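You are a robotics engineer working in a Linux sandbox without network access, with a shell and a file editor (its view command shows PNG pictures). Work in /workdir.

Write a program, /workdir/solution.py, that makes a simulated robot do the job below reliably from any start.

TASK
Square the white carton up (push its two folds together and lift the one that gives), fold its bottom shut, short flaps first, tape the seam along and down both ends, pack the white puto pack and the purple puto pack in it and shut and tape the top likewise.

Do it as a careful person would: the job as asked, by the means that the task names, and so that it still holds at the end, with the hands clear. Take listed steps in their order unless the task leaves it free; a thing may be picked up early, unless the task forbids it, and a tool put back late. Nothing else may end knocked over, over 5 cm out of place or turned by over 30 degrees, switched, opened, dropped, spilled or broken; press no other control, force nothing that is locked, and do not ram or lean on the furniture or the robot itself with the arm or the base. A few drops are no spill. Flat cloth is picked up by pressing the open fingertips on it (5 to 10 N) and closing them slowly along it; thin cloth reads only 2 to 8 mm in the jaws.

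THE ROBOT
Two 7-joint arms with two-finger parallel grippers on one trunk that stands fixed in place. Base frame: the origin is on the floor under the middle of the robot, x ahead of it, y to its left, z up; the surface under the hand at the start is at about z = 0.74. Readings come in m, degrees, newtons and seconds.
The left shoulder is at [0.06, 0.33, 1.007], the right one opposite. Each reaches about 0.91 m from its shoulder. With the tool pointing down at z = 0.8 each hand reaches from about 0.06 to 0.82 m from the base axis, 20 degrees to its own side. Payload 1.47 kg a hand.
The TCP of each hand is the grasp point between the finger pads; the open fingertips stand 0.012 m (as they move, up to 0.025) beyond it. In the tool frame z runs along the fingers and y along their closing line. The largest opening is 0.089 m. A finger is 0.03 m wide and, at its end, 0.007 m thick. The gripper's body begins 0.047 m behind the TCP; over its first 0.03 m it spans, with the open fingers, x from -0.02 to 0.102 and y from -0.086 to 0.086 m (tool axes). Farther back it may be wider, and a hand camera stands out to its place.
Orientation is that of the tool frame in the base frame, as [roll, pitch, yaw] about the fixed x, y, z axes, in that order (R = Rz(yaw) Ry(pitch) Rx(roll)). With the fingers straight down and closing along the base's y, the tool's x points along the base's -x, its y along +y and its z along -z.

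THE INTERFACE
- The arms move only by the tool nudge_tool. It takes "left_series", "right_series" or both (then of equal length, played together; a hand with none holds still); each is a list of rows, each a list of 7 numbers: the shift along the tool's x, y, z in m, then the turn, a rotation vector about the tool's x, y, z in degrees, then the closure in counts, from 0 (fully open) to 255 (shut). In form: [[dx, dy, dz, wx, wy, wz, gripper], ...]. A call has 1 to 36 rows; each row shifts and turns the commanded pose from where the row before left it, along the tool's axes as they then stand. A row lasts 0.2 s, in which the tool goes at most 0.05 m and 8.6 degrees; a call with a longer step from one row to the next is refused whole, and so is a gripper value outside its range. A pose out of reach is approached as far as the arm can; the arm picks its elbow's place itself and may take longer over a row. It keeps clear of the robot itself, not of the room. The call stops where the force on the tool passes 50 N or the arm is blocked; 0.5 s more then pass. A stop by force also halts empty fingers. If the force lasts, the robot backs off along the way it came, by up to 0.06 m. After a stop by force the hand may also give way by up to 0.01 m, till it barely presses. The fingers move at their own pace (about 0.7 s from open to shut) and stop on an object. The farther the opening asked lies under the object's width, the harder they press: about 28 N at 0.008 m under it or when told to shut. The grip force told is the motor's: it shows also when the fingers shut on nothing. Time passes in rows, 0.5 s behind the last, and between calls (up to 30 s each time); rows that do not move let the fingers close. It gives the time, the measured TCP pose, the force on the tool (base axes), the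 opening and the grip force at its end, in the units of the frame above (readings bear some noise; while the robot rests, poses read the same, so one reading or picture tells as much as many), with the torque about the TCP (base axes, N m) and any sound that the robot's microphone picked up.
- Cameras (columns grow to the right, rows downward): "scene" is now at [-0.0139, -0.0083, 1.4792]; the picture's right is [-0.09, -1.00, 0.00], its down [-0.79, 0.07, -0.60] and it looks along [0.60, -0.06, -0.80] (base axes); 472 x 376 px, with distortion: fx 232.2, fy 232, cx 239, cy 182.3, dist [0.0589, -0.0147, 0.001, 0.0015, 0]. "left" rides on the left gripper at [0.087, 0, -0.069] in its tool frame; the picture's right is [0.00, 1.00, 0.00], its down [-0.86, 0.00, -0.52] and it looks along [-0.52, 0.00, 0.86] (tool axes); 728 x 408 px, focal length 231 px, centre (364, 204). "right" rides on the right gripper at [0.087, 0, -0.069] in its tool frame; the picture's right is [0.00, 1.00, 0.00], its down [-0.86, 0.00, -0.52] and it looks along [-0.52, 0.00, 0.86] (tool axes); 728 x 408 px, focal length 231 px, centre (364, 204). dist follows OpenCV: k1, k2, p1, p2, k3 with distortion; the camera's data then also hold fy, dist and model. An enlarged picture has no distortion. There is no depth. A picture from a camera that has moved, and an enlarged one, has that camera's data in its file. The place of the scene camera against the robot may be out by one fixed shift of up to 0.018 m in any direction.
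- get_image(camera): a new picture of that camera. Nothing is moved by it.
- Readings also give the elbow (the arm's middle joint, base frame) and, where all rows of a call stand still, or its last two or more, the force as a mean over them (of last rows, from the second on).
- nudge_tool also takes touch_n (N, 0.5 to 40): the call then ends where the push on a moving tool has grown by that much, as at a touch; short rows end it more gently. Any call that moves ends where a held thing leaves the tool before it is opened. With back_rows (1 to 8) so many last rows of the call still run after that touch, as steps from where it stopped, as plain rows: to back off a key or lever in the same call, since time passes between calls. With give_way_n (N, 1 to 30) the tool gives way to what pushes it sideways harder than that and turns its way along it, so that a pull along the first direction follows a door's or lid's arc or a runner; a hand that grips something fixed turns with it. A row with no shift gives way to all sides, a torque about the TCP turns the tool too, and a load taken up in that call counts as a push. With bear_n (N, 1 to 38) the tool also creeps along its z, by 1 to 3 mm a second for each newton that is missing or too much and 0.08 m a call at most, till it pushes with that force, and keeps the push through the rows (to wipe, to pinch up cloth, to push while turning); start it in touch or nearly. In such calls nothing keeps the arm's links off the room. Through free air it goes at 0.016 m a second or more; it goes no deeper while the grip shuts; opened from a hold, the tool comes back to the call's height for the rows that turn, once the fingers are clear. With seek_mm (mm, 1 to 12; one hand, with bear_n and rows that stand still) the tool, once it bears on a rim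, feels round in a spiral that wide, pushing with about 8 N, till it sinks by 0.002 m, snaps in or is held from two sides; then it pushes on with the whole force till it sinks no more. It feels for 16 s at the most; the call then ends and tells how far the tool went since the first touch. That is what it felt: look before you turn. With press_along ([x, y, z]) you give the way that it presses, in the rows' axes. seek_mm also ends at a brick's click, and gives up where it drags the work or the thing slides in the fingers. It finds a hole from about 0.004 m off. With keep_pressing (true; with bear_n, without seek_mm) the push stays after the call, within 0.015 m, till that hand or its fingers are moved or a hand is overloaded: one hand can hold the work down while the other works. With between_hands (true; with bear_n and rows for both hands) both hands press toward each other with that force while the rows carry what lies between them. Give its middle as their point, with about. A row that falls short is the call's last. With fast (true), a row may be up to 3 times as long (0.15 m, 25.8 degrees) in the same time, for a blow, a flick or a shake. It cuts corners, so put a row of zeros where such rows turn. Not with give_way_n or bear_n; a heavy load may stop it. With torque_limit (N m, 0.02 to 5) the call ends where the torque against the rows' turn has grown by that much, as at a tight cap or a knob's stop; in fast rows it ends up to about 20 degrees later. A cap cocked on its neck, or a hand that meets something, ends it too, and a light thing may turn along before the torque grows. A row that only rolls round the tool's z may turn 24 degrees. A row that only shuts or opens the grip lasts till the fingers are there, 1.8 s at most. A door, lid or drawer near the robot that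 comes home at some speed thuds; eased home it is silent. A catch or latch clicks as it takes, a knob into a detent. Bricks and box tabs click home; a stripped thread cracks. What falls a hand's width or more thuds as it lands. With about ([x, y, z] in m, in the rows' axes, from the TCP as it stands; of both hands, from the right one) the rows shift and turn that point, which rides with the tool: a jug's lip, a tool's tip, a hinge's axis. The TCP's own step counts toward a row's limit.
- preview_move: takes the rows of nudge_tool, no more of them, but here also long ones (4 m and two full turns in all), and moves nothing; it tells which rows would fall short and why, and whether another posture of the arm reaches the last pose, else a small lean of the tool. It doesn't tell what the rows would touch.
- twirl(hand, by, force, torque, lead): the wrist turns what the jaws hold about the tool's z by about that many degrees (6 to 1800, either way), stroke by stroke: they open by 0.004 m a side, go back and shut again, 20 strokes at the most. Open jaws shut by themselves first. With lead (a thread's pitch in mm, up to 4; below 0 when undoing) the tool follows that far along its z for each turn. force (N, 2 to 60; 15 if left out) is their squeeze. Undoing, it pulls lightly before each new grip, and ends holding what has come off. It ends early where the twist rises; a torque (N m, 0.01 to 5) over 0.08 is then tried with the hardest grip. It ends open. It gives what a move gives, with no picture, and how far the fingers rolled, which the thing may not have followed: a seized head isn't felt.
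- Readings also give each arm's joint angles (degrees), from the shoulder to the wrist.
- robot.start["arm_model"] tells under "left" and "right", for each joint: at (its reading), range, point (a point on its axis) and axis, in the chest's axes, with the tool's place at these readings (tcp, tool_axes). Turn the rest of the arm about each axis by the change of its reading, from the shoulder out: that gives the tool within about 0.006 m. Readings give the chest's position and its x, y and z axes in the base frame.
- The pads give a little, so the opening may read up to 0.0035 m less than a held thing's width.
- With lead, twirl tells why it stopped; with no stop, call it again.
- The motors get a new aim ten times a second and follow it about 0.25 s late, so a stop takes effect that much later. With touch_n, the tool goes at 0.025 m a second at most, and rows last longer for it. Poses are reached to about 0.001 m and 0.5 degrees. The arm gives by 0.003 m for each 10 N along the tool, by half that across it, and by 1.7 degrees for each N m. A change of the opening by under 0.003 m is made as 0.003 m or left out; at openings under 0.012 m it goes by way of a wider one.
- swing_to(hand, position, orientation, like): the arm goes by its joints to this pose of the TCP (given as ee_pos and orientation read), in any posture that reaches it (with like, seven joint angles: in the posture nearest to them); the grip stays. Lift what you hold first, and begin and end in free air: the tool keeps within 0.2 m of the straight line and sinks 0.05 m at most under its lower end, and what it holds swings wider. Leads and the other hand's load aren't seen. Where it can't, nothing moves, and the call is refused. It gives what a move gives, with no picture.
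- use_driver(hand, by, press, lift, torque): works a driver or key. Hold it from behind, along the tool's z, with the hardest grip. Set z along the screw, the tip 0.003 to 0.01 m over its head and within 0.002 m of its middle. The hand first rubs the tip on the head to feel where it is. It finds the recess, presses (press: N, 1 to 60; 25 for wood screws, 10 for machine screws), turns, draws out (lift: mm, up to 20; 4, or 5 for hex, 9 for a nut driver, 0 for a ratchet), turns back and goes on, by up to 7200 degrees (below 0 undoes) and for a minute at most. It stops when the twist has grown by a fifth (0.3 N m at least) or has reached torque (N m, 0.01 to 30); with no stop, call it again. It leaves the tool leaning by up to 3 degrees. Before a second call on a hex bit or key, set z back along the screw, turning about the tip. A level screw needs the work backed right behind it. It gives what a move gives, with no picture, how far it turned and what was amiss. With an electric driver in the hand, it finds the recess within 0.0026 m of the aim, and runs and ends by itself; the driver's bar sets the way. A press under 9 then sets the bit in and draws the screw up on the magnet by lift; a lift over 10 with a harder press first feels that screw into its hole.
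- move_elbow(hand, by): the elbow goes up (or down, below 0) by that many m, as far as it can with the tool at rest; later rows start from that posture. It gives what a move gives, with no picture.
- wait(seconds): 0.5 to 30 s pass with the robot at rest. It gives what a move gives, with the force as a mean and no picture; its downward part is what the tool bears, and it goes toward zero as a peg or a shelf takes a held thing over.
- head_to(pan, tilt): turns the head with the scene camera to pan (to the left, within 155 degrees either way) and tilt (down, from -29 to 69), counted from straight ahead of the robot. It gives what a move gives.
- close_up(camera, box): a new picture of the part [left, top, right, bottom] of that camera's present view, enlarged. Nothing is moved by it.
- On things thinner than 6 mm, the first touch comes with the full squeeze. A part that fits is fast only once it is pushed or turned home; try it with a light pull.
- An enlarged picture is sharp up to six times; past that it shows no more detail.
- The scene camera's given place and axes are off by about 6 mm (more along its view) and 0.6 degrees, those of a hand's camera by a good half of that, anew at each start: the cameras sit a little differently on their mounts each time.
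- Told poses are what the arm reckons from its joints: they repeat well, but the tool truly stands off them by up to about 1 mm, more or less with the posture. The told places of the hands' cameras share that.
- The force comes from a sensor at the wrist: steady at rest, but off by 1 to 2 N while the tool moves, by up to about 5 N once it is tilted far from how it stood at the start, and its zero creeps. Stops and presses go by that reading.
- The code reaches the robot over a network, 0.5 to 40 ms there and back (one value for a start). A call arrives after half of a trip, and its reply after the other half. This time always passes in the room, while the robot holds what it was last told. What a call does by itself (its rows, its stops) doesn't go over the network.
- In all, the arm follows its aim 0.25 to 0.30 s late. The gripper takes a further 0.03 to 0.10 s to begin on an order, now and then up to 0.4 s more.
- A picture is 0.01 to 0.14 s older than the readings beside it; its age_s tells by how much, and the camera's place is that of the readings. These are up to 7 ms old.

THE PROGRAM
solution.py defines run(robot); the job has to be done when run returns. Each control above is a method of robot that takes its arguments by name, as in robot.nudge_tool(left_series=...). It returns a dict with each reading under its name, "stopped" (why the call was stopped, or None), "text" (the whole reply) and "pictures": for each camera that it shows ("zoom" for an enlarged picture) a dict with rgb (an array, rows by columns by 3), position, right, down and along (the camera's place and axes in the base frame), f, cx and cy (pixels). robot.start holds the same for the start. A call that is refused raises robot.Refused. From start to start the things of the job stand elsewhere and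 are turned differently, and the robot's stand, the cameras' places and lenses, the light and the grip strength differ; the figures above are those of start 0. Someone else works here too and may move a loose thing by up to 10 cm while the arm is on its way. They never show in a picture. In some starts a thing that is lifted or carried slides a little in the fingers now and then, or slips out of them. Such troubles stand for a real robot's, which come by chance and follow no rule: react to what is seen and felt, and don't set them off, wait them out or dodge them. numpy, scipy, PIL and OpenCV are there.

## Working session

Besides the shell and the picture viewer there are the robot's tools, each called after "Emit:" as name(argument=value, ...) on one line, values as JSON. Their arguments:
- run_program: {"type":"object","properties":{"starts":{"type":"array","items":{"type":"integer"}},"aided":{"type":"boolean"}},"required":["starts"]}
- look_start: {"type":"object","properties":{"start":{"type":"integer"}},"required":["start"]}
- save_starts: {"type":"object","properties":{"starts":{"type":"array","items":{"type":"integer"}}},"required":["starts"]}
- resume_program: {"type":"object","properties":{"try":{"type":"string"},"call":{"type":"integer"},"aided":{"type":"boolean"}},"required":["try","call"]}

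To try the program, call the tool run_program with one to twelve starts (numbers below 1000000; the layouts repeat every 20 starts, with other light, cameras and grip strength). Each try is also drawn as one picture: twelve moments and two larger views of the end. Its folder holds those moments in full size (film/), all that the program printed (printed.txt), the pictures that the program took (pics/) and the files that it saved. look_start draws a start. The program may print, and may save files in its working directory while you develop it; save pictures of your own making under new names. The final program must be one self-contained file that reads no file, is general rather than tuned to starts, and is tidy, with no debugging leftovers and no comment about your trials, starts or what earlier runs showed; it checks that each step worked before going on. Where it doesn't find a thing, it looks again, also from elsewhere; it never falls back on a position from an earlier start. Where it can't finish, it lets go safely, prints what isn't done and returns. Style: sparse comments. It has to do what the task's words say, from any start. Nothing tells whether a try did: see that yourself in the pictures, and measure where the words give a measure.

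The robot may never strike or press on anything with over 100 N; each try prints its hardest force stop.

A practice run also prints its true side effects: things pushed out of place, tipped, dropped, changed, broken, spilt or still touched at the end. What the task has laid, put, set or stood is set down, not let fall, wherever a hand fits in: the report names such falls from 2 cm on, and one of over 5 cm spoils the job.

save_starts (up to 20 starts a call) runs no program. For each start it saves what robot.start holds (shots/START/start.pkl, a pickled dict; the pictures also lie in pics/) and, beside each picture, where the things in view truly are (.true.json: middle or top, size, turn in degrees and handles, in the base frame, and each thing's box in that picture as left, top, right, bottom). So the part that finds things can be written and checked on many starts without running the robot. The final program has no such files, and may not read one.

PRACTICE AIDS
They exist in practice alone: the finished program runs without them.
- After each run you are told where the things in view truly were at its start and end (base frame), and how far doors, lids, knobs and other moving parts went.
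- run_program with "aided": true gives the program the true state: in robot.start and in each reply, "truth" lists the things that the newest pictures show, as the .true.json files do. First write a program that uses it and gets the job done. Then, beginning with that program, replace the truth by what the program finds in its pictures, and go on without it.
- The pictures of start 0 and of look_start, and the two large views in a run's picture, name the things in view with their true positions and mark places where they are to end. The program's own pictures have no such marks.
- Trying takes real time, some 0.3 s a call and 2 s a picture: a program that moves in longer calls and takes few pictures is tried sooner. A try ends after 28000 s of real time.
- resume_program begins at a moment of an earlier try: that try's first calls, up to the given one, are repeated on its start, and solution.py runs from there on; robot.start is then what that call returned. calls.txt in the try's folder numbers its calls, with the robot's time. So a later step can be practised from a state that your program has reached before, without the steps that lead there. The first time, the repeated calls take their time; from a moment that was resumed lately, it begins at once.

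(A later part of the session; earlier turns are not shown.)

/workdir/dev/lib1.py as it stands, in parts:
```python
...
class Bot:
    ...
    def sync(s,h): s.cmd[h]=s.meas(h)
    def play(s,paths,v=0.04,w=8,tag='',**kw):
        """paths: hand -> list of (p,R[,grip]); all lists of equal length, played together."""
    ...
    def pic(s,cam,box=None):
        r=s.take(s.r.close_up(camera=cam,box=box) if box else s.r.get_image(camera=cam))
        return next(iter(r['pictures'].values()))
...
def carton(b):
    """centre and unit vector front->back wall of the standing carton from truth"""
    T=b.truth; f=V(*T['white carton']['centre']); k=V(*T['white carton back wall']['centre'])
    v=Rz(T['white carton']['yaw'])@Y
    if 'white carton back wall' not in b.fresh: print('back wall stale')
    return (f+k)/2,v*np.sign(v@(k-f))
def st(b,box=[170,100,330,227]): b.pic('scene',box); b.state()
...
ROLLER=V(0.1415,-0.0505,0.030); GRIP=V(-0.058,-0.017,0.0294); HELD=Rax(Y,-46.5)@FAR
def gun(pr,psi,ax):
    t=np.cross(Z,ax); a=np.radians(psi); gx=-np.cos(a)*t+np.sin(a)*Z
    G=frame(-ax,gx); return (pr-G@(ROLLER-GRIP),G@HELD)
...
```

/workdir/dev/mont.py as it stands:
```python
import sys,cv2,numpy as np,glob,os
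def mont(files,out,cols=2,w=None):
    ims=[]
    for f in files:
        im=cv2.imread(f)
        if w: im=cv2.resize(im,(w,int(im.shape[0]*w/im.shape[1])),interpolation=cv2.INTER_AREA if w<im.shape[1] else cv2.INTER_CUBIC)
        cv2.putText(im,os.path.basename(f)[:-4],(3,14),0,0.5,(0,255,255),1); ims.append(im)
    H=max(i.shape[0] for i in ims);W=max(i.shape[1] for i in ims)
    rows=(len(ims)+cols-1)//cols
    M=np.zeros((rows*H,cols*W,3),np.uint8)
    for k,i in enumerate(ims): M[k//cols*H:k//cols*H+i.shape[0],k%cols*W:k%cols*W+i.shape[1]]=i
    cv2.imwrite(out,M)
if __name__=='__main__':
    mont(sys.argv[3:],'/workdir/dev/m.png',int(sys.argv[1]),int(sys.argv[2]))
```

```bash
cd /workdir; echo ------; cat dev/lib1.py; echo -----; cat dev/exp.py; ls
```

```text
------
import numpy as np, cv2
from scipy.spatial.transform import Rotation as Rot

HANDS=('left','right')
TABLE=0.74
def V(*a): return np.array(a,float)
def unit(v):
    v=np.asarray(v,float); return v/np.linalg.norm(v)
def frame(z,x):
    z=unit(z); x=np.asarray(x,float); x=unit(x-z*(x@z)); return np.column_stack([x,np.cross(z,x),z])
def Rax(ax,a): return Rot.from_rotvec(unit(ax)*np.radians(a)).as_matrix()
def Rz(a): return Rax([0,0,1],a)
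X,Y,Z=np.eye(3)
DOWN=frame(-Z,-X)
np.set_printoptions(precision=4,suppress=True,linewidth=160)

class Bot:
    def __init__(s,robot):
        s.r=robot; s.last=robot.start; s.cmd={}; s.truth={}
        s.grip={h:int(np.clip(round(255*(1-s.last[h+'_finger_gap']/0.0887)),0,255)) for h in HANDS}
        for h in HANDS:
            s.sync(h)
            if s.last[h+'_grip_force']>5: s.grip[h]=255
        s.take(robot.start)
    def take(s,r):
        if 'left_ee_pos' in r: s.last=r
        s.fresh={t['name'] for t in r.get('truth') or []}
        for t in r.get('truth') or []: s.truth[t['name']]=t
        return r
    def meas(s,h):
        return np.array(s.last[h+'_ee_pos'],float),Rot.from_euler('xyz',s.last[h+'_orientation'],degrees=True).as_matrix()
    def force(s,h): return np.array(s.last[h+'_wrist_force'])
    def sync(s,h): s.cmd[h]=s.meas(h)
    def play(s,paths,v=0.04,w=8,tag='',**kw):
        """paths: hand -> list of (p,R[,grip]); all lists of equal length, played together."""
        n=len(next(iter(paths.values())))
        rows={h:[] for h in paths}; cur={h:s.cmd[h] for h in paths}
        for i in range(n):
            k=1;seg={}
            for h,pl in paths.items():
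                p0,R0=cur[h]; wp=pl[i]
                p=p0 if wp[0] is None else np.asarray(wp[0],float); R=R0 if wp[1] is None else wp[1]
                if len(wp)>2 and wp[2] is not None: s.grip[h]=wp[2]
                rv=Rot.from_matrix(R0.T@R).as_rotvec(); seg[h]=(p0,R0,p,rv); cur[h]=(p,R)
                k=max(k,int(np.ceil(max(np.linalg.norm(p-p0)/v,np.degrees(np.linalg.norm(rv))/w)-1e-6)))
            for h,(p0,R0,p,rv) in seg.items():
                for j in range(k):
                    Rc=R0@Rot.from_rotvec(rv*j/k).as_matrix()
                    rows[h].append([*map(float,Rc.T@(p-p0)/k),*map(float,np.degrees(rv/k)),int(s.grip[h])])
        N=len(next(iter(rows.values()))); parts=-(-N//36); m=-(-N//parts)
        for i in range(0,N,m):
            s.take(s.r.nudge_tool(**{h+'_series':r[i:i+m] for h,r in rows.items()},**kw))
            if s.last['stopped']: break
        msg=''
        for h in paths:
            p,R=s.meas(h); e=p-cur[h][0]; a=np.degrees(Rot.from_matrix(R.T@cur[h][1]).magnitude())
            s.cmd[h]=cur[h]
            if s.last['stopped'] or kw.get('bear_n') or kw.get('give_way_n') or np.linalg.norm(e)>0.012 or a>5: s.sync(h)
            msg+=f" {h[0]}{p.round(3)} F{s.force(h)}"+(f" ERR{(e*1000).round(0)} {a:.0f}" if np.linalg.norm(e)>0.002 or a>1.5 else '')
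        print(f"{s.last['time']:.1f} {tag}{msg}",(s.last['stopped'] or '').replace('the force on the tool changed by as much as was asked','touch').replace('stopped in ','').split(';')[0][:80],s.last.get('sound') or '')
        return s.last
    def go(s,h,p,R=None,g=None,**kw): return s.play({h:[(p,R,g)]},**kw)
    def by(s,h,d,**kw): return s.go(h,s.cmd[h][0]+np.asarray(d,float),**kw)
    def hold(s,h,g,n=1): return s.play({h:[(None,None,g)]*n})
    def pic(s,cam,box=None):
        r=s.take(s.r.close_up(camera=cam,box=box) if box else s.r.get_image(camera=cam))
        return next(iter(r['pictures'].values()))
    def joints(s,h): return np.array(s.last[h+'_joint angles'])
    def state(s):
        T=s.truth
        c=T.get('white carton',{}); ab=lambda n:''.join(w[0] for w in n.split()[2:4])
        print('    ',' '.join(f"{ab(n)}={t['now']:.0f}"+('' if n in s.fresh else '?') for n,t in sorted(T.items(),key=lambda a:ab(a[0])[::-1]) if 'now' in t and abs(t['now'])>1.5 and ab(n) not in ('bw','rw')),c.get('centre'),c.get('yaw'),c.get('tilt'),'' if 'white carton' in s.fresh else '?')

def _rot(a,t):
    x,y,z=a;K=np.array([[0,-z,y],[z,0,-x],[-y,x,0]]);return np.eye(3)+np.sin(t)*K+(1-np.cos(t))*K@K
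class Arm:
    def __init__(s,m,chest=(0,0,1.007)):
        s.q0=np.radians(m['at']);s.lim=np.radians(m['range']);s.pt=np.array(m['point'])+chest
        s.ax=np.array(m['axis']);s.ax/=np.linalg.norm(s.ax,axis=1)[:,None];s.tcp=np.array(m['tcp'])+chest;s.R=np.array(m['tool_axes']).T
    def fk(s,q):
        R=np.eye(3);t=np.zeros(3);P=[];A=[]
        for i in range(7):
            P.append(R@s.pt[i]+t);A.append(R@s.ax[i])
            r=_rot(s.ax[i],q[i]-s.q0[i]);t=t+R@(s.pt[i]-r@s.pt[i]);R=R@r
        p=R@s.tcp+t;P=np.array(P);A=np.array(A)
        return p,R@s.R,P,np.vstack([np.cross(A,p-P).T,A.T])
    def err(a,q,p,R):
        pc,Rc,P,J=a.fk(q); J[3:]*=0.3
        return np.r_[p-pc,0.3*Rot.from_matrix(R@Rc.T).as_rotvec()],J,P
    def solve(a,q,p,R,up=True,n=60):
        q=np.radians(q)
        for i in range(n):
            e,J,P=a.err(q,p,R); e*=min(1,0.1/(np.linalg.norm(e)+1e-9))
            dq=J.T@np.linalg.solve(J@J.T+2e-4*np.eye(6),e)
            if up and i<n-10:
                N=np.linalg.svd(J)[2][-1]; g=(a.fk(q+1e-4*N)[2][3][2]-P[3][2])/1e-4
                dq+=N*np.clip(3*g,-0.1,0.1)
            q=np.clip(q+dq,a.lim[:,0],a.lim[:,1])
        return np.degrees(q),np.linalg.norm(a.err(q,p,R)[0])
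def swing(s,h,p,R,like,up=True):
    am=s.r.start.get('arm_model')
    if am:
        like,e=Arm(am[h]).solve(like,np.asarray(p,float),R,up)
    s.take(s.r.swing_to(hand=h,position=[*map(float,p)],orientation=[*map(float,Rot.from_matrix(R).as_euler('xyz',degrees=True))],like=[*map(float,like)]))
    s.sync(h); s.cmd[h]=(np.asarray(p,float),R) if np.linalg.norm(s.cmd[h][0]-p)<0.003 else s.cmd[h]
    print(f"{s.last['time']:.1f} swing {h} {s.meas(h)[0]} like {np.round(like)} got {s.joints(h).round()} elb {s.last[h+'_elbow']}",s.last['stopped'] or '')
Bot.swing=swing
FAR=frame(-Z,X)
def pinch(C,u,d,s,half,lean=30,tipz=0.0238):
    a=np.radians(lean); z=np.cos(a)*d-np.sin(a)*s*u; R=frame(z,s*u)
    return C+s*u*half-R@V(-0.014,0,tipz),R
def fold(H,o,th,r=0.048,lean=15,off=0.0):
    """H hinge point, o outward horizontal direction"""
    t=np.radians(th); a=np.radians(lean); R=frame(-np.cos(a)*Z-np.sin(a)*o,o)
    N=np.cos(t)*o+np.sin(t)*Z; e=np.cos(t)*Z-np.sin(t)*o
    return H+r*e+N*(0.0015+off+0.016*abs(R[:,0]@N))-0.0245*R[:,2],R
S={'left':1,'right':-1}
def carton(b):
    """centre and unit vector front->back wall of the standing carton from truth"""
    T=b.truth; f=V(*T['white carton']['centre']); k=V(*T['white carton back wall']['centre'])
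    v=Rz(T['white carton']['yaw'])@Y
    if 'white carton back wall' not in b.fresh: print('back wall stale')
    return (f+k)/2,v*np.sign(v@(k-f))
def st(b,box=[170,100,330,227]): b.pic('scene',box); b.state()
def edge(H,o,th,lean=20,pre=0.0,r=0.0755):
    t=np.radians(th); a=np.radians(lean); R=frame(-np.cos(a)*Z-np.sin(a)*o,o)
    return H+r*(np.cos(t)*Z-np.sin(t)*o)+(pre-0.0245)*R[:,2],R
ROLLER=V(0.1415,-0.0505,0.030); GRIP=V(-0.058,-0.017,0.0294); HELD=Rax(Y,-46.5)@FAR
def gun(pr,psi,ax):
    t=np.cross(Z,ax); a=np.radians(psi); gx=-np.cos(a)*t+np.sin(a)*Z
    G=frame(-ax,gx); return (pr-G@(ROLLER-GRIP),G@HELD)
def getgun(b):
    T=b.truth['red tape gun']; G=V(*T['centre'][:2],TABLE); Rg=Rz(T['yaw'])
    R=Rg@Rax(Y,-40)@FAR; p=G+Rg@GRIP
    b.swing('right',p+0.14*Z,R,[-16,-2,1,131,0,51,-25])
    b.play({'right':[(p+0.06*Z,R,130),(p,R)]},v=0.02); b.hold('right',255,3); b.by('right',0.25*Z)
-----

def run(robot):
    b=Bot(robot); st(b)
    C,v=carton(b); t=np.cross(Z,v); print(C,v)
    H={h:C+S[h]*v*0.0765+0.05*Z for h in HANDS}
    b.take(robot.wait(seconds=6))
    b.play({'right':[edge(H['right'],-v,a,r=0.055,pre=-0.003) for a in (70,55,40)]+[edge(H['right'],-v,40,pre=-0.08)]},v=0.015); st(b)
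    C,v=carton(b); t=np.cross(Z,v); print(C,v)
    H={h:C+S[h]*v*0.0765+0.05*Z for h in HANDS}
    b.by('right',-0.1*v)
    b.play({'left':[(*edge(H['left'],v,0,pre=-0.04),255),edge(H['left'],v,0,pre=-0.01)]})
    b.play({'left':[edge(H['left'],v,a,pre=0.003) for a in (0,10,20,30,40,50,60,70,80)]},v=0.006); st(b)
    b.take(robot.wait(seconds=6))
    b.play({'left':[edge(H['left'],v,a) for a in (70,55,40)]+[edge(H['left'],v,40,pre=-0.08)]},v=0.015); st(b)
    getgun(b); st(b)
    C,v=carton(b); t=np.cross(Z,v); print(C,v)
    R=frame(-Z-0.2*t,t); P=C+0.03*t+0.0515*Z-0.021*R[:,2]
    b.play({'left':[(P+0.1*Z,R,82),(P+0.06*Z,R)]}); print(b.joints('left'))
    b.go('left',P,v=0.01); st(b)
    b.swing('right',*gun(C-0.17*t+0.06*Z,268,v),[1,23,2,94,50,52,96])
    b.play({'right':[gun(C-0.14*t+0.0*Z,268,v)]},v=0.02); st(b)
    b.by('right',0.03*t,touch_n=2,v=0.004); b.by('right',0.004*t); st(b)
    b.by('right',0.03*Z,v=0.005); st(b); b.pic('right'); b.pic('left')
dev
pics
runs
shots
solution.py
start0
```

Emit:
resume_program(try="029_start6", call=102, aided=true)

```text
start 6: the program ran to its end; ended at 203 s after 29 calls; force stops 0; side effects: cake carton back bottom is still touched; cake carton front bottom is still touched; tape gun is still touched; picture: runs/030_start6/film.png
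truly, at the start (base frame, m): white carton middle [0.516, -0.015, 0.741], turned -90.0 degrees; white puto pack middle [0.546, 0.17, 0.762], turned -2.0 degrees; white carton inside top [0.471, -0.015, 0.818], turned -90.0 degrees; purple puto pack middle [0.616, 0.321, 0.762], turned -161.0 degrees; white carton back bottom flap middle [0.428, -0.165, 0.75], turned to 0.0 degrees (shut 90.0, open 0.0); white carton back wall middle [0.516, -0.165, 0.75], turned to 178.0 degrees (shut 90.0, open 0.0); white carton front bottom flap middle [0.428, -0.015, 0.741], turned to 0.0 degrees (shut 90.0, open 0.0); white carton back top flap middle [0.604, -0.165, 0.75], turned to 0.0 degrees (shut 90.0, open 0.0); white carton left bottom flap middle [0.431, 0.02, 0.748], turned to 0.0 degrees (shut 90.0, open 0.0); white carton left wall middle [0.516, 0.02, 0.748], turned to 2.0 degrees (shut 90.0, open 0.0); white carton front top flap middle [0.604, -0.015, 0.741], turned to 0.0 degrees (shut 90.0, open 0.0); white carton left top flap middle [0.601, 0.02, 0.748], turned to 0.0 degrees (shut 90.0, open 0.0); red tape gun middle [0.54, -0.416, 0.769], turned 10.0 degrees
truly, at the end (base frame, m): white carton middle [0.449, -0.148, 0.865], turned -40.0 degrees; white puto pack middle [0.45, 0.451, 0.762], turned -2.0 degrees; white carton inside top [0.498, -0.089, 0.91], turned -40.0 degrees; purple puto pack middle [0.616, 0.321, 0.762], turned -161.0 degrees; white carton left bottom flap middle [0.442, -0.042, 0.912], turned to 89.4 degrees (shut 90.0, open 0.0); white carton back bottom flap middle [0.523, -0.06, 0.919], turned to 83.9 degrees (shut 90.0, open 0.0); white carton front bottom flap middle [0.473, -0.119, 0.919], turned to 85.0 degrees (shut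 90.0, open 0.0); red tape gun middle [0.633, -0.204, 1.033], turned 117.0 degrees; white carton left wall middle [0.413, -0.018, 0.865], turned to 89.9 degrees (shut 90.0, open 0.0); white carton right bottom flap middle [0.555, -0.136, 0.912], turned to 89.4 degrees (shut 90.0, open 0.0); white carton back wall middle [0.547, -0.031, 0.865], turned to 90.1 degrees (shut 90.0, open 0.0); white carton right wall middle [0.584, -0.161, 0.865], turned to 89.9 degrees (shut 90.0, open 0.0); white carton left top flap middle [0.413, -0.018, 0.781], turned to -0.0 degrees (shut 90.0, open 0.0); white carton back top flap middle [0.547, -0.031, 0.778], turned to 0.5 degrees (shut 90.0, open 0.0); white carton front top flap middle [0.449, -0.148, 0.778], turned to 0.3 degrees (shut 90.0, open 0.0); white carton right top flap middle [0.584, -0.161, 0.781], turned to -0.0 degrees (shut 90.0, open 0.0)
truly, parts that move: white carton back bottom flap turns from 90 (shut) to 0 (open) degrees: 0 at the start, -0.3 to 87.2 on the way, 83.9 at the end; white carton back wall turns from 90 (shut) to 0 (open) degrees: 178 at the start, 90.1 to 178 on the way, 90.1 at the end; white carton front bottom flap turns from 90 (shut) to 0 (open) degrees: 0 at the start, -0.1 to 90.3 on the way, 85 at the end; white carton back top flap turns from 90 (shut) to 0 (open) degrees: 0 at the start, -0.7 to 2.2 on the way, 0.5 at the end; white carton left bottom flap turns from 90 (shut) to 0 (open) degrees: 0 at the start, 0 to 100.4 on the way, 89.4 at the end; white carton left wall turns from 90 (shut) to 0 (open) degrees: 2 at the start, 2 to 89.9 on the way, 89.9 at the end; white carton front top flap turns from 90 (shut) to 0 (open) degrees: 0 at the start, -0.8 to 10.2 on the way, 0.3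 at the end; white carton left top flap turns from 90 (shut) to 0 (open) degrees: 0 at the start, 0 to 0 on the way, -0 at the end
     fb=90 lb=90 rb=90 ft=10 lw=87 [0.437, -0.153, 0.864] -39.0 90 
[ 0.488  -0.096   0.8645] [0.6293 0.7771 0.    ]
158.7  r[ 0.448 -0.147  1.064] F[-0.2  0.1 -0.4] ERR[-0. -1. -7.] 1  
     fb=51 lb=89 rb=85 lw=88 [0.446, -0.143, 0.865] -39.0 90 
[ 0.497 -0.086  0.865] [0.6293 0.7771 0.    ]
160.0  r[ 0.384 -0.224  1.064] F[ 0.2 -0.6 -0.5] ERR[-1. -0. -7.] 1  
161.2  l[ 0.553 -0.017  1.022] F[-0.8  0.2  0. ]  
167.2  l[ 0.504 -0.079  0.951] F[0.3 0.9 3.5] ERR[1. 0. 2.] 0  
     bb=84 fb=49 lb=89 rb=89 lw=90 [0.449, -0.148, 0.865] -40.0 90 
176.7  l[ 0.537 -0.036  1.07 ] F[ 0.2  0.2 -0.2]  
     bb=48 fb=49 lb=87 rb=87 lw=90 [0.449, -0.148, 0.865] -40.0 90 
181.9 swing right [ 0.4861 -0.4427  0.9091] like [ -6. -14.  -8. 152.  72.  14. -91.] got [ -2. -14. -11. 152.  72.  13. -91.] elb [0.0369, -0.3399, 1.304] 
184.0  r[ 0.485 -0.443  0.769] F[-0.4 -0.2 -0.7]  
185.9  r[ 0.485 -0.443  0.77 ] F[-0.3 -0.5 -0.5]  
187.9  r[ 0.484 -0.443  1.018] F[-0.1 -0.2 -5.2]  
     bb=48 fb=49 lb=87 rb=87 lw=90 [0.449, -0.148, 0.865] -40.0 90 
[ 0.498  -0.0895  0.865 ] [0.6428 0.766  0.    ]
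191.3  l[ 0.472 -0.068  0.997] F[ 0.  -0.2 -0.2]  
[ 95.3  18.  -57.7 101.7  17.7  58.3 172.1]
193.0  l[ 0.473 -0.068  0.942] F[ 0.2 -0.1  7.6] ERR[2. 0. 5.] 0  
     bb=87 fb=87 lb=90 rb=90 lw=90 [0.449, -0.148, 0.865] -40.0 90 
197.5 swing right [ 0.6593 -0.2244  1.1233] like [  1.   5.  -1. 100.  42.  54. 112.] got [ -2.   4.   2. 100.  43.  53. 111.] elb [0.1352, -0.3299, 1.2951] 
198.8  r[ 0.637 -0.205  1.064] F[-0.7 -0.9 -4.4]  
     bb=87 fb=88 lb=90 rb=90 lw=90 [0.449, -0.148, 0.865] -40.0 90 
200.7  r[ 0.624 -0.194  1.064] F[ 0.1 -0.7 -4.6] ERR[10. -9.  1.] 0 row 7 (right hand): touch 
201.5  r[ 0.621 -0.192  1.064] F[ 2.  -2.4 -4.3]  
     bb=84 fb=85 lb=89 rb=89 lw=90 [0.449, -0.148, 0.865] -40.0 90 
203.2  r[ 0.622 -0.192  1.093] F[ 1.3 -2.1 -4.2]  
     bb=84 fb=85 lb=89 rb=89 lw=90 [0.449, -0.148, 0.865] -40.0 90
```

```bash
cd /workdir; cat dev/last.sh; ls runs/030_start6/pics; dev/last.sh 2 700 4
```

```text
#!/bin/bash
# last.sh cols width n [pattern]: montage of the last n pictures of the newest run
d=$(ls -d /workdir/runs/* | tail -1)
python3 /workdir/dev/mont.py $1 $2 $(ls $d/pics/*${4}*.png | grep -v '/000_' | tail -n $3)
135_zoom.json
135_zoom.png
136_zoom.json
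136_zoom.png
140_zoom.json
140_zoom.png
145_zoom.json
145_zoom.png
149_zoom.json
149_zoom.png
155_zoom.json
155_zoom.png
158_zoom.json
158_zoom.png
162_zoom.json
162_zoom.png
165_zoom.json
165_zoom.png
167_zoom.json
167_zoom.png
168_right.json
168_right.png
169_left.json
169_left.png
```

View /workdir/dev/m.png

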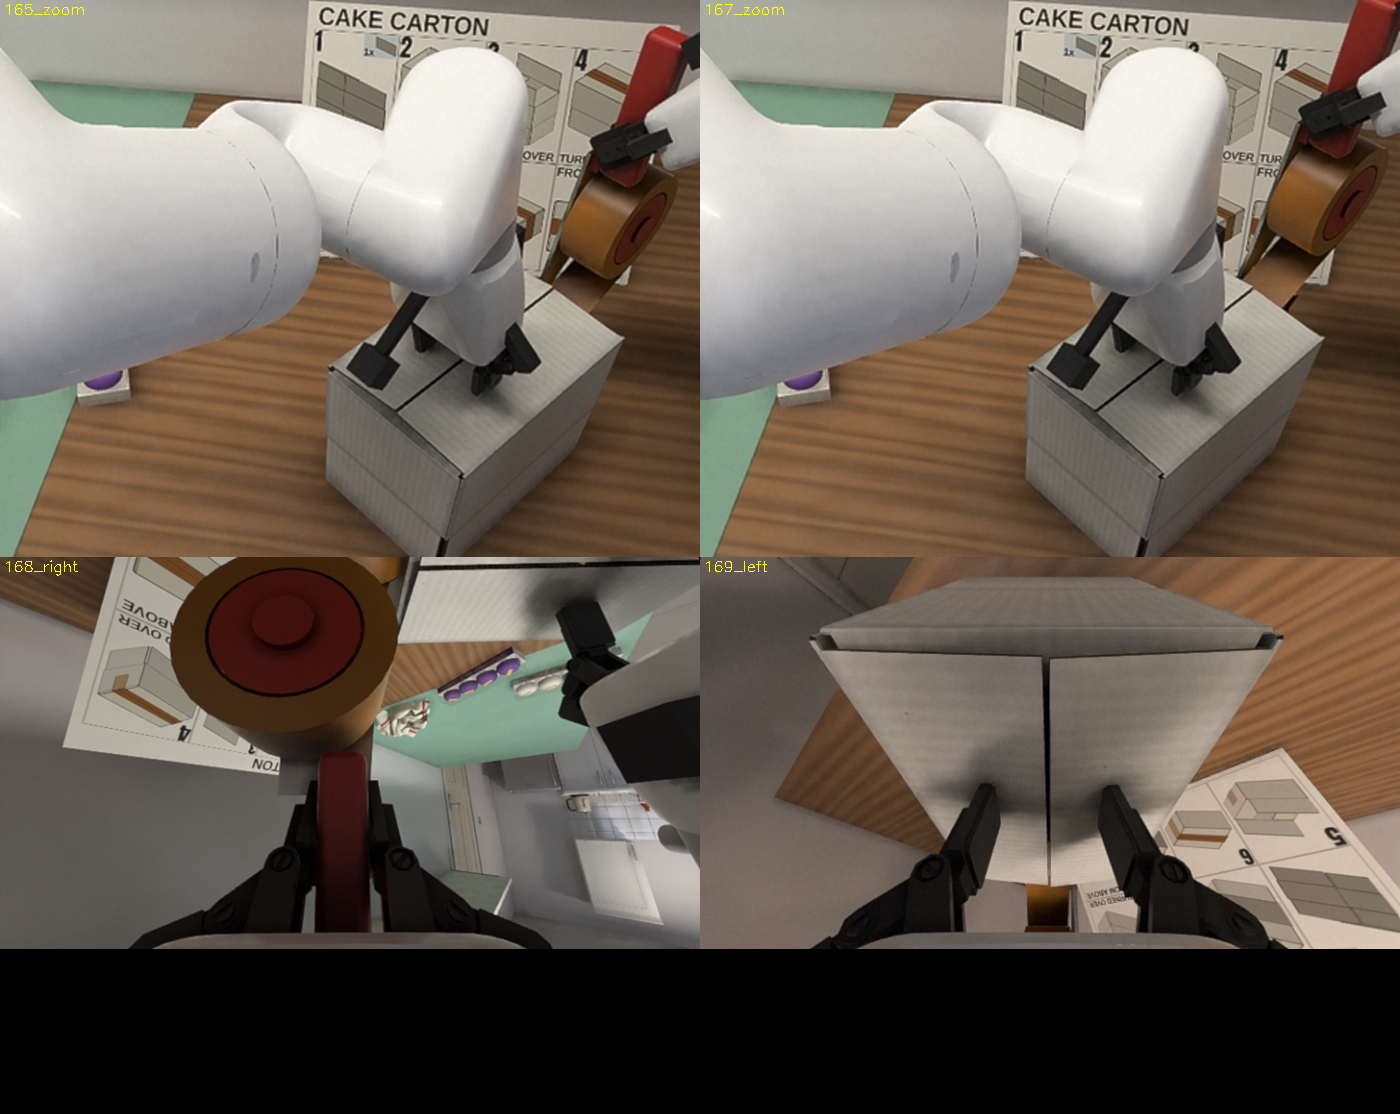

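```bash
cd /workdir; tail -3 runs/030_start6/calls.txt; cat > dev/exp.py <<'E'

def run(robot):
    b=Bot(robot); st(b)
    C,v=carton(b); t=np.cross(Z,v); print(C,v)
    b.grip['left']=82
    p,R=b.cmd['right']; G=R@HELD.T; pr=p+G@(ROLLER-GRIP); print('roller',(pr-C)@t,(pr-C)@v,(pr-C)[2])
    b.cmd['right']=(p+0.002*t,R); b.sync('right')
    x0=(pr-C)@t; E=C+(x0+0.012)*t+0.053*Z
    b.play({'right':[gun(E+0.011*(-np.cos(a)*t+np.sin(a)*Z),268,v) for a in np.radians([0,30,60,90])]},v=0.005); st(b)
    b.play({'right':[gun(E+0.009*Z+0.03*t,268,v)]},v=0.005); st(b); b.pic('left')
    b.play({'right':[gun(E+0.009*Z+0.06*t,268,v)]},v=0.005); st(b); b.pic('left')
    b.pic('scene',[250,100,350,180])
E
cat dev/lib1.py dev/exp.py > solution.py
```

```text
129 203.3 s close_up
130 203.3 s get_image
131 203.3 s get_image
```

Emit:
resume_program(try="030_start6", call=131, aided=true)

```text
start 6: the program ran to its end; ended at 210 s after 10 calls; force stops 0; side effects: cake carton front bottom is still touched; tape gun is still touched; picture: runs/031_start6/film.png
truly, at the start (base frame, m): white carton middle [0.516, -0.015, 0.741], turned -90.0 degrees; white puto pack middle [0.546, 0.17, 0.762], turned -2.0 degrees; white carton inside top [0.471, -0.015, 0.818], turned -90.0 degrees; purple puto pack middle [0.616, 0.321, 0.762], turned -161.0 degrees; white carton back bottom flap middle [0.428, -0.165, 0.75], turned to 0.0 degrees (shut 90.0, open 0.0); white carton back wall middle [0.516, -0.165, 0.75], turned to 178.0 degrees (shut 90.0, open 0.0); white carton front bottom flap middle [0.428, -0.015, 0.741], turned to 0.0 degrees (shut 90.0, open 0.0); white carton back top flap middle [0.604, -0.165, 0.75], turned to 0.0 degrees (shut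 90.0, open 0.0); white carton left bottom flap middle [0.431, 0.02, 0.748], turned to 0.0 degrees (shut 90.0, open 0.0); white carton left wall middle [0.516, 0.02, 0.748], turned to 2.0 degrees (shut 90.0, open 0.0); white carton front top flap middle [0.604, -0.015, 0.741], turned to 0.0 degrees (shut 90.0, open 0.0); white carton left top flap middle [0.601, 0.02, 0.748], turned to 0.0 degrees (shut 90.0, open 0.0); red tape gun middle [0.54, -0.416, 0.769], turned 10.0 degrees
truly, at the end (base frame, m): white carton middle [0.447, -0.146, 0.865], turned -40.0 degrees; white puto pack middle [0.45, 0.451, 0.762], turned -2.0 degrees; white carton inside top [0.495, -0.087, 0.91], turned -40.0 degrees; purple puto pack middle [0.616, 0.321, 0.762], turned -161.0 degrees; white carton left bottom flap middle [0.439, -0.04, 0.912], turned to 89.6 degrees (shut 90.0, open 0.0); white carton back bottom flap middle [0.52, -0.057, 0.916], turned to 89.1 degrees (shut 90.0, open 0.0); white carton front bottom flap middle [0.471, -0.117, 0.916], turned to 89.3 degrees (shut 90.0, open 0.0); red tape gun middle [0.578, -0.159, 1.068], turned 134.0 degrees; white carton right bottom flap middle [0.552, -0.134, 0.912], turned to 89.6 degrees (shut 90.0, open 0.0); white carton back wall middle [0.544, -0.028, 0.865], turned to 90.0 degrees (shut 90.0, open 0.0); white carton left wall middle [0.41, -0.016, 0.865], turned to 90.0 degrees (shut 90.0, open 0.0); white carton right wall middle [0.581, -0.158, 0.865], turned to 90.0 degrees (shut 90.0, open 0.0); white carton left top flap middle [0.41, -0.016, 0.781], turned to -0.0 degrees (shut 90.0, open 0.0); white carton front top flap middle [0.447, -0.146, 0.778], turned to 0.3 degrees (shut 90.0, open 0.0); white carton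 right top flap middle [0.581, -0.158, 0.781], turned to -0.0 degrees (shut 90.0, open 0.0); carton leaflet middle [0.885, -0.09, 0.873], turned -90.0 degrees
truly, parts that move: white carton back bottom flap turns from 90 (shut) to 0 (open) degrees: 0 at the start, -0.3 to 89.1 on the way, 89.1 at the end; white carton back wall turns from 90 (shut) to 0 (open) degrees: 178 at the start, 90 to 178 on the way, 90 at the end; white carton front bottom flap turns from 90 (shut) to 0 (open) degrees: 0 at the start, 0 to 90.3 on the way, 89.3 at the end; white carton back top flap turns from 90 (shut) to 0 (open) degrees: 0 at the start, -0.7 to 0.6 on the way, 0.6 at the end; white carton left bottom flap turns from 90 (shut) to 0 (open) degrees: 0 at the start, 0 to 90 on the way, 89.6 at the end; white carton left wall turns from 90 (shut) to 0 (open) degrees: 2 at the start, 2 to 90 on the way, 90 at the end; white carton front top flap turns from 90 (shut) to 0 (open) degrees: 0 at the start, 0 to 10.2 on the way, 0.3 at the end; white carton left top flap turns from 90 (shut) to 0 (open) degrees: 0 at the start, 0 to 0 on the way, -0 at the end
     bb=84 fb=85 lb=89 rb=89 lw=90 [0.449, -0.148, 0.865] -40.0 90 
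[ 0.498  -0.0895  0.865 ] [0.6428 0.766  0.    ]
roller -0.12379352785267404 0.0002049782862427954 0.029224948281369345
206.1  r[ 0.616 -0.189  1.128] F[ 3.2 -3.3 -3.8] ERR[ 1. -3.  1.] 0  
     bb=84 fb=85 lb=89 rb=89 lw=90 [0.449, -0.148, 0.865] -40.0 90 
208.1  r[ 0.591 -0.168  1.129] F[ 0.3 -1.3  3.1] ERR[-1. -0.  4.] 1  
     bb=89 fb=89 lb=90 rb=90 lw=90 [0.447, -0.146, 0.865] -40.0 90 
209.9  r[ 0.568 -0.149  1.129] F[ 0.3 -1.   1.9] ERR[-1. -1.  4.] 1  
     bb=89 fb=89 lb=90 rb=90 lw=90 [0.447, -0.146, 0.865] -40.0 90
```

```bash
cd /workdir; dev/last.sh 2 700 6
```

```text
(no output)
```

View /workdir/dev/m.png

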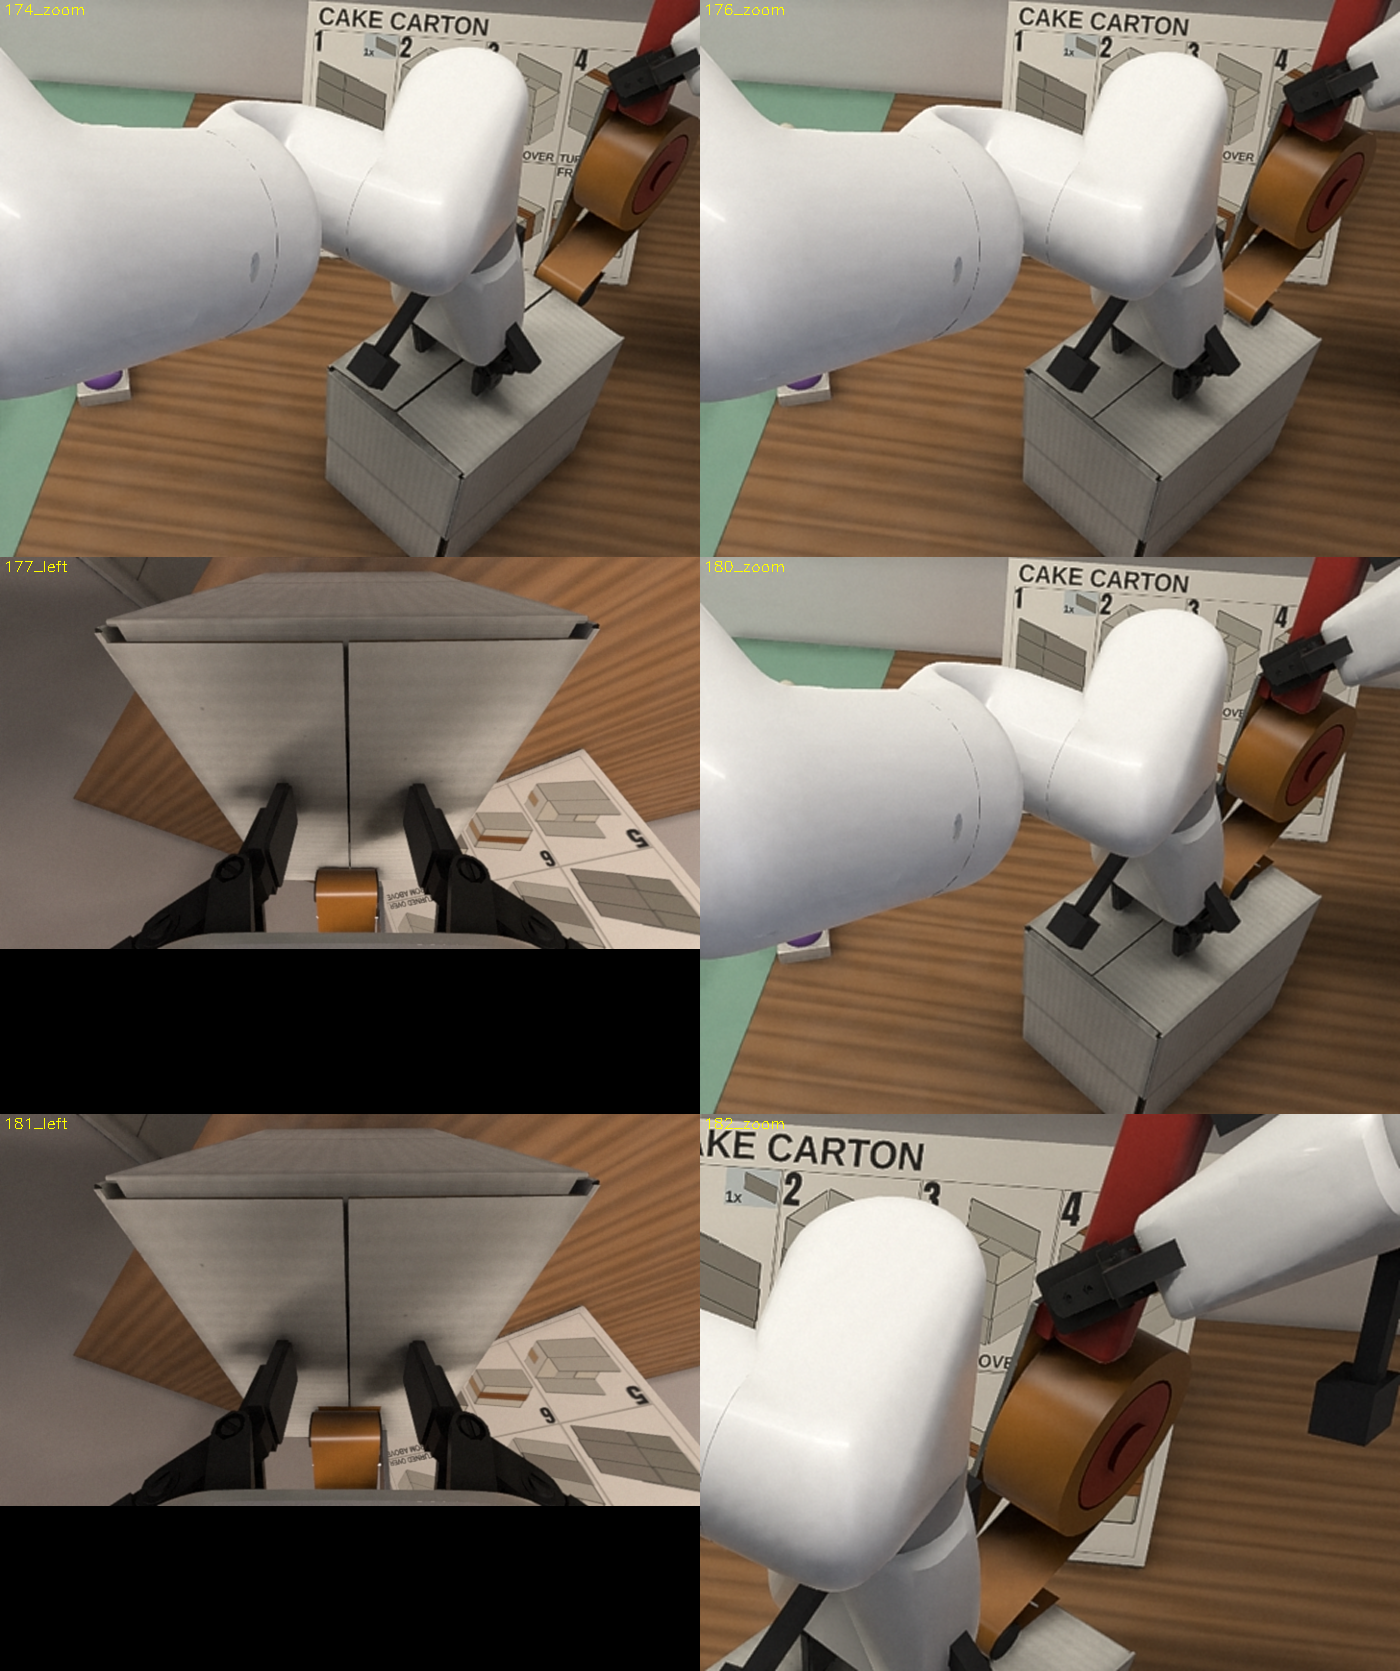

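```bash
cd /workdir; ls runs/031_start6 runs/031_start6/film
```

```text
runs/031_start6:
calls.txt
film
film.png
pics
printed.txt
solution.py

runs/031_start6/film:
00_150s.png
01_159s.png
02_159s.png
03_167s.png
04_177s.png
05_177s.png
06_188s.png
07_188s.png
08_199s.png
09_210s.png
10_210s.png
11_210s.png
```

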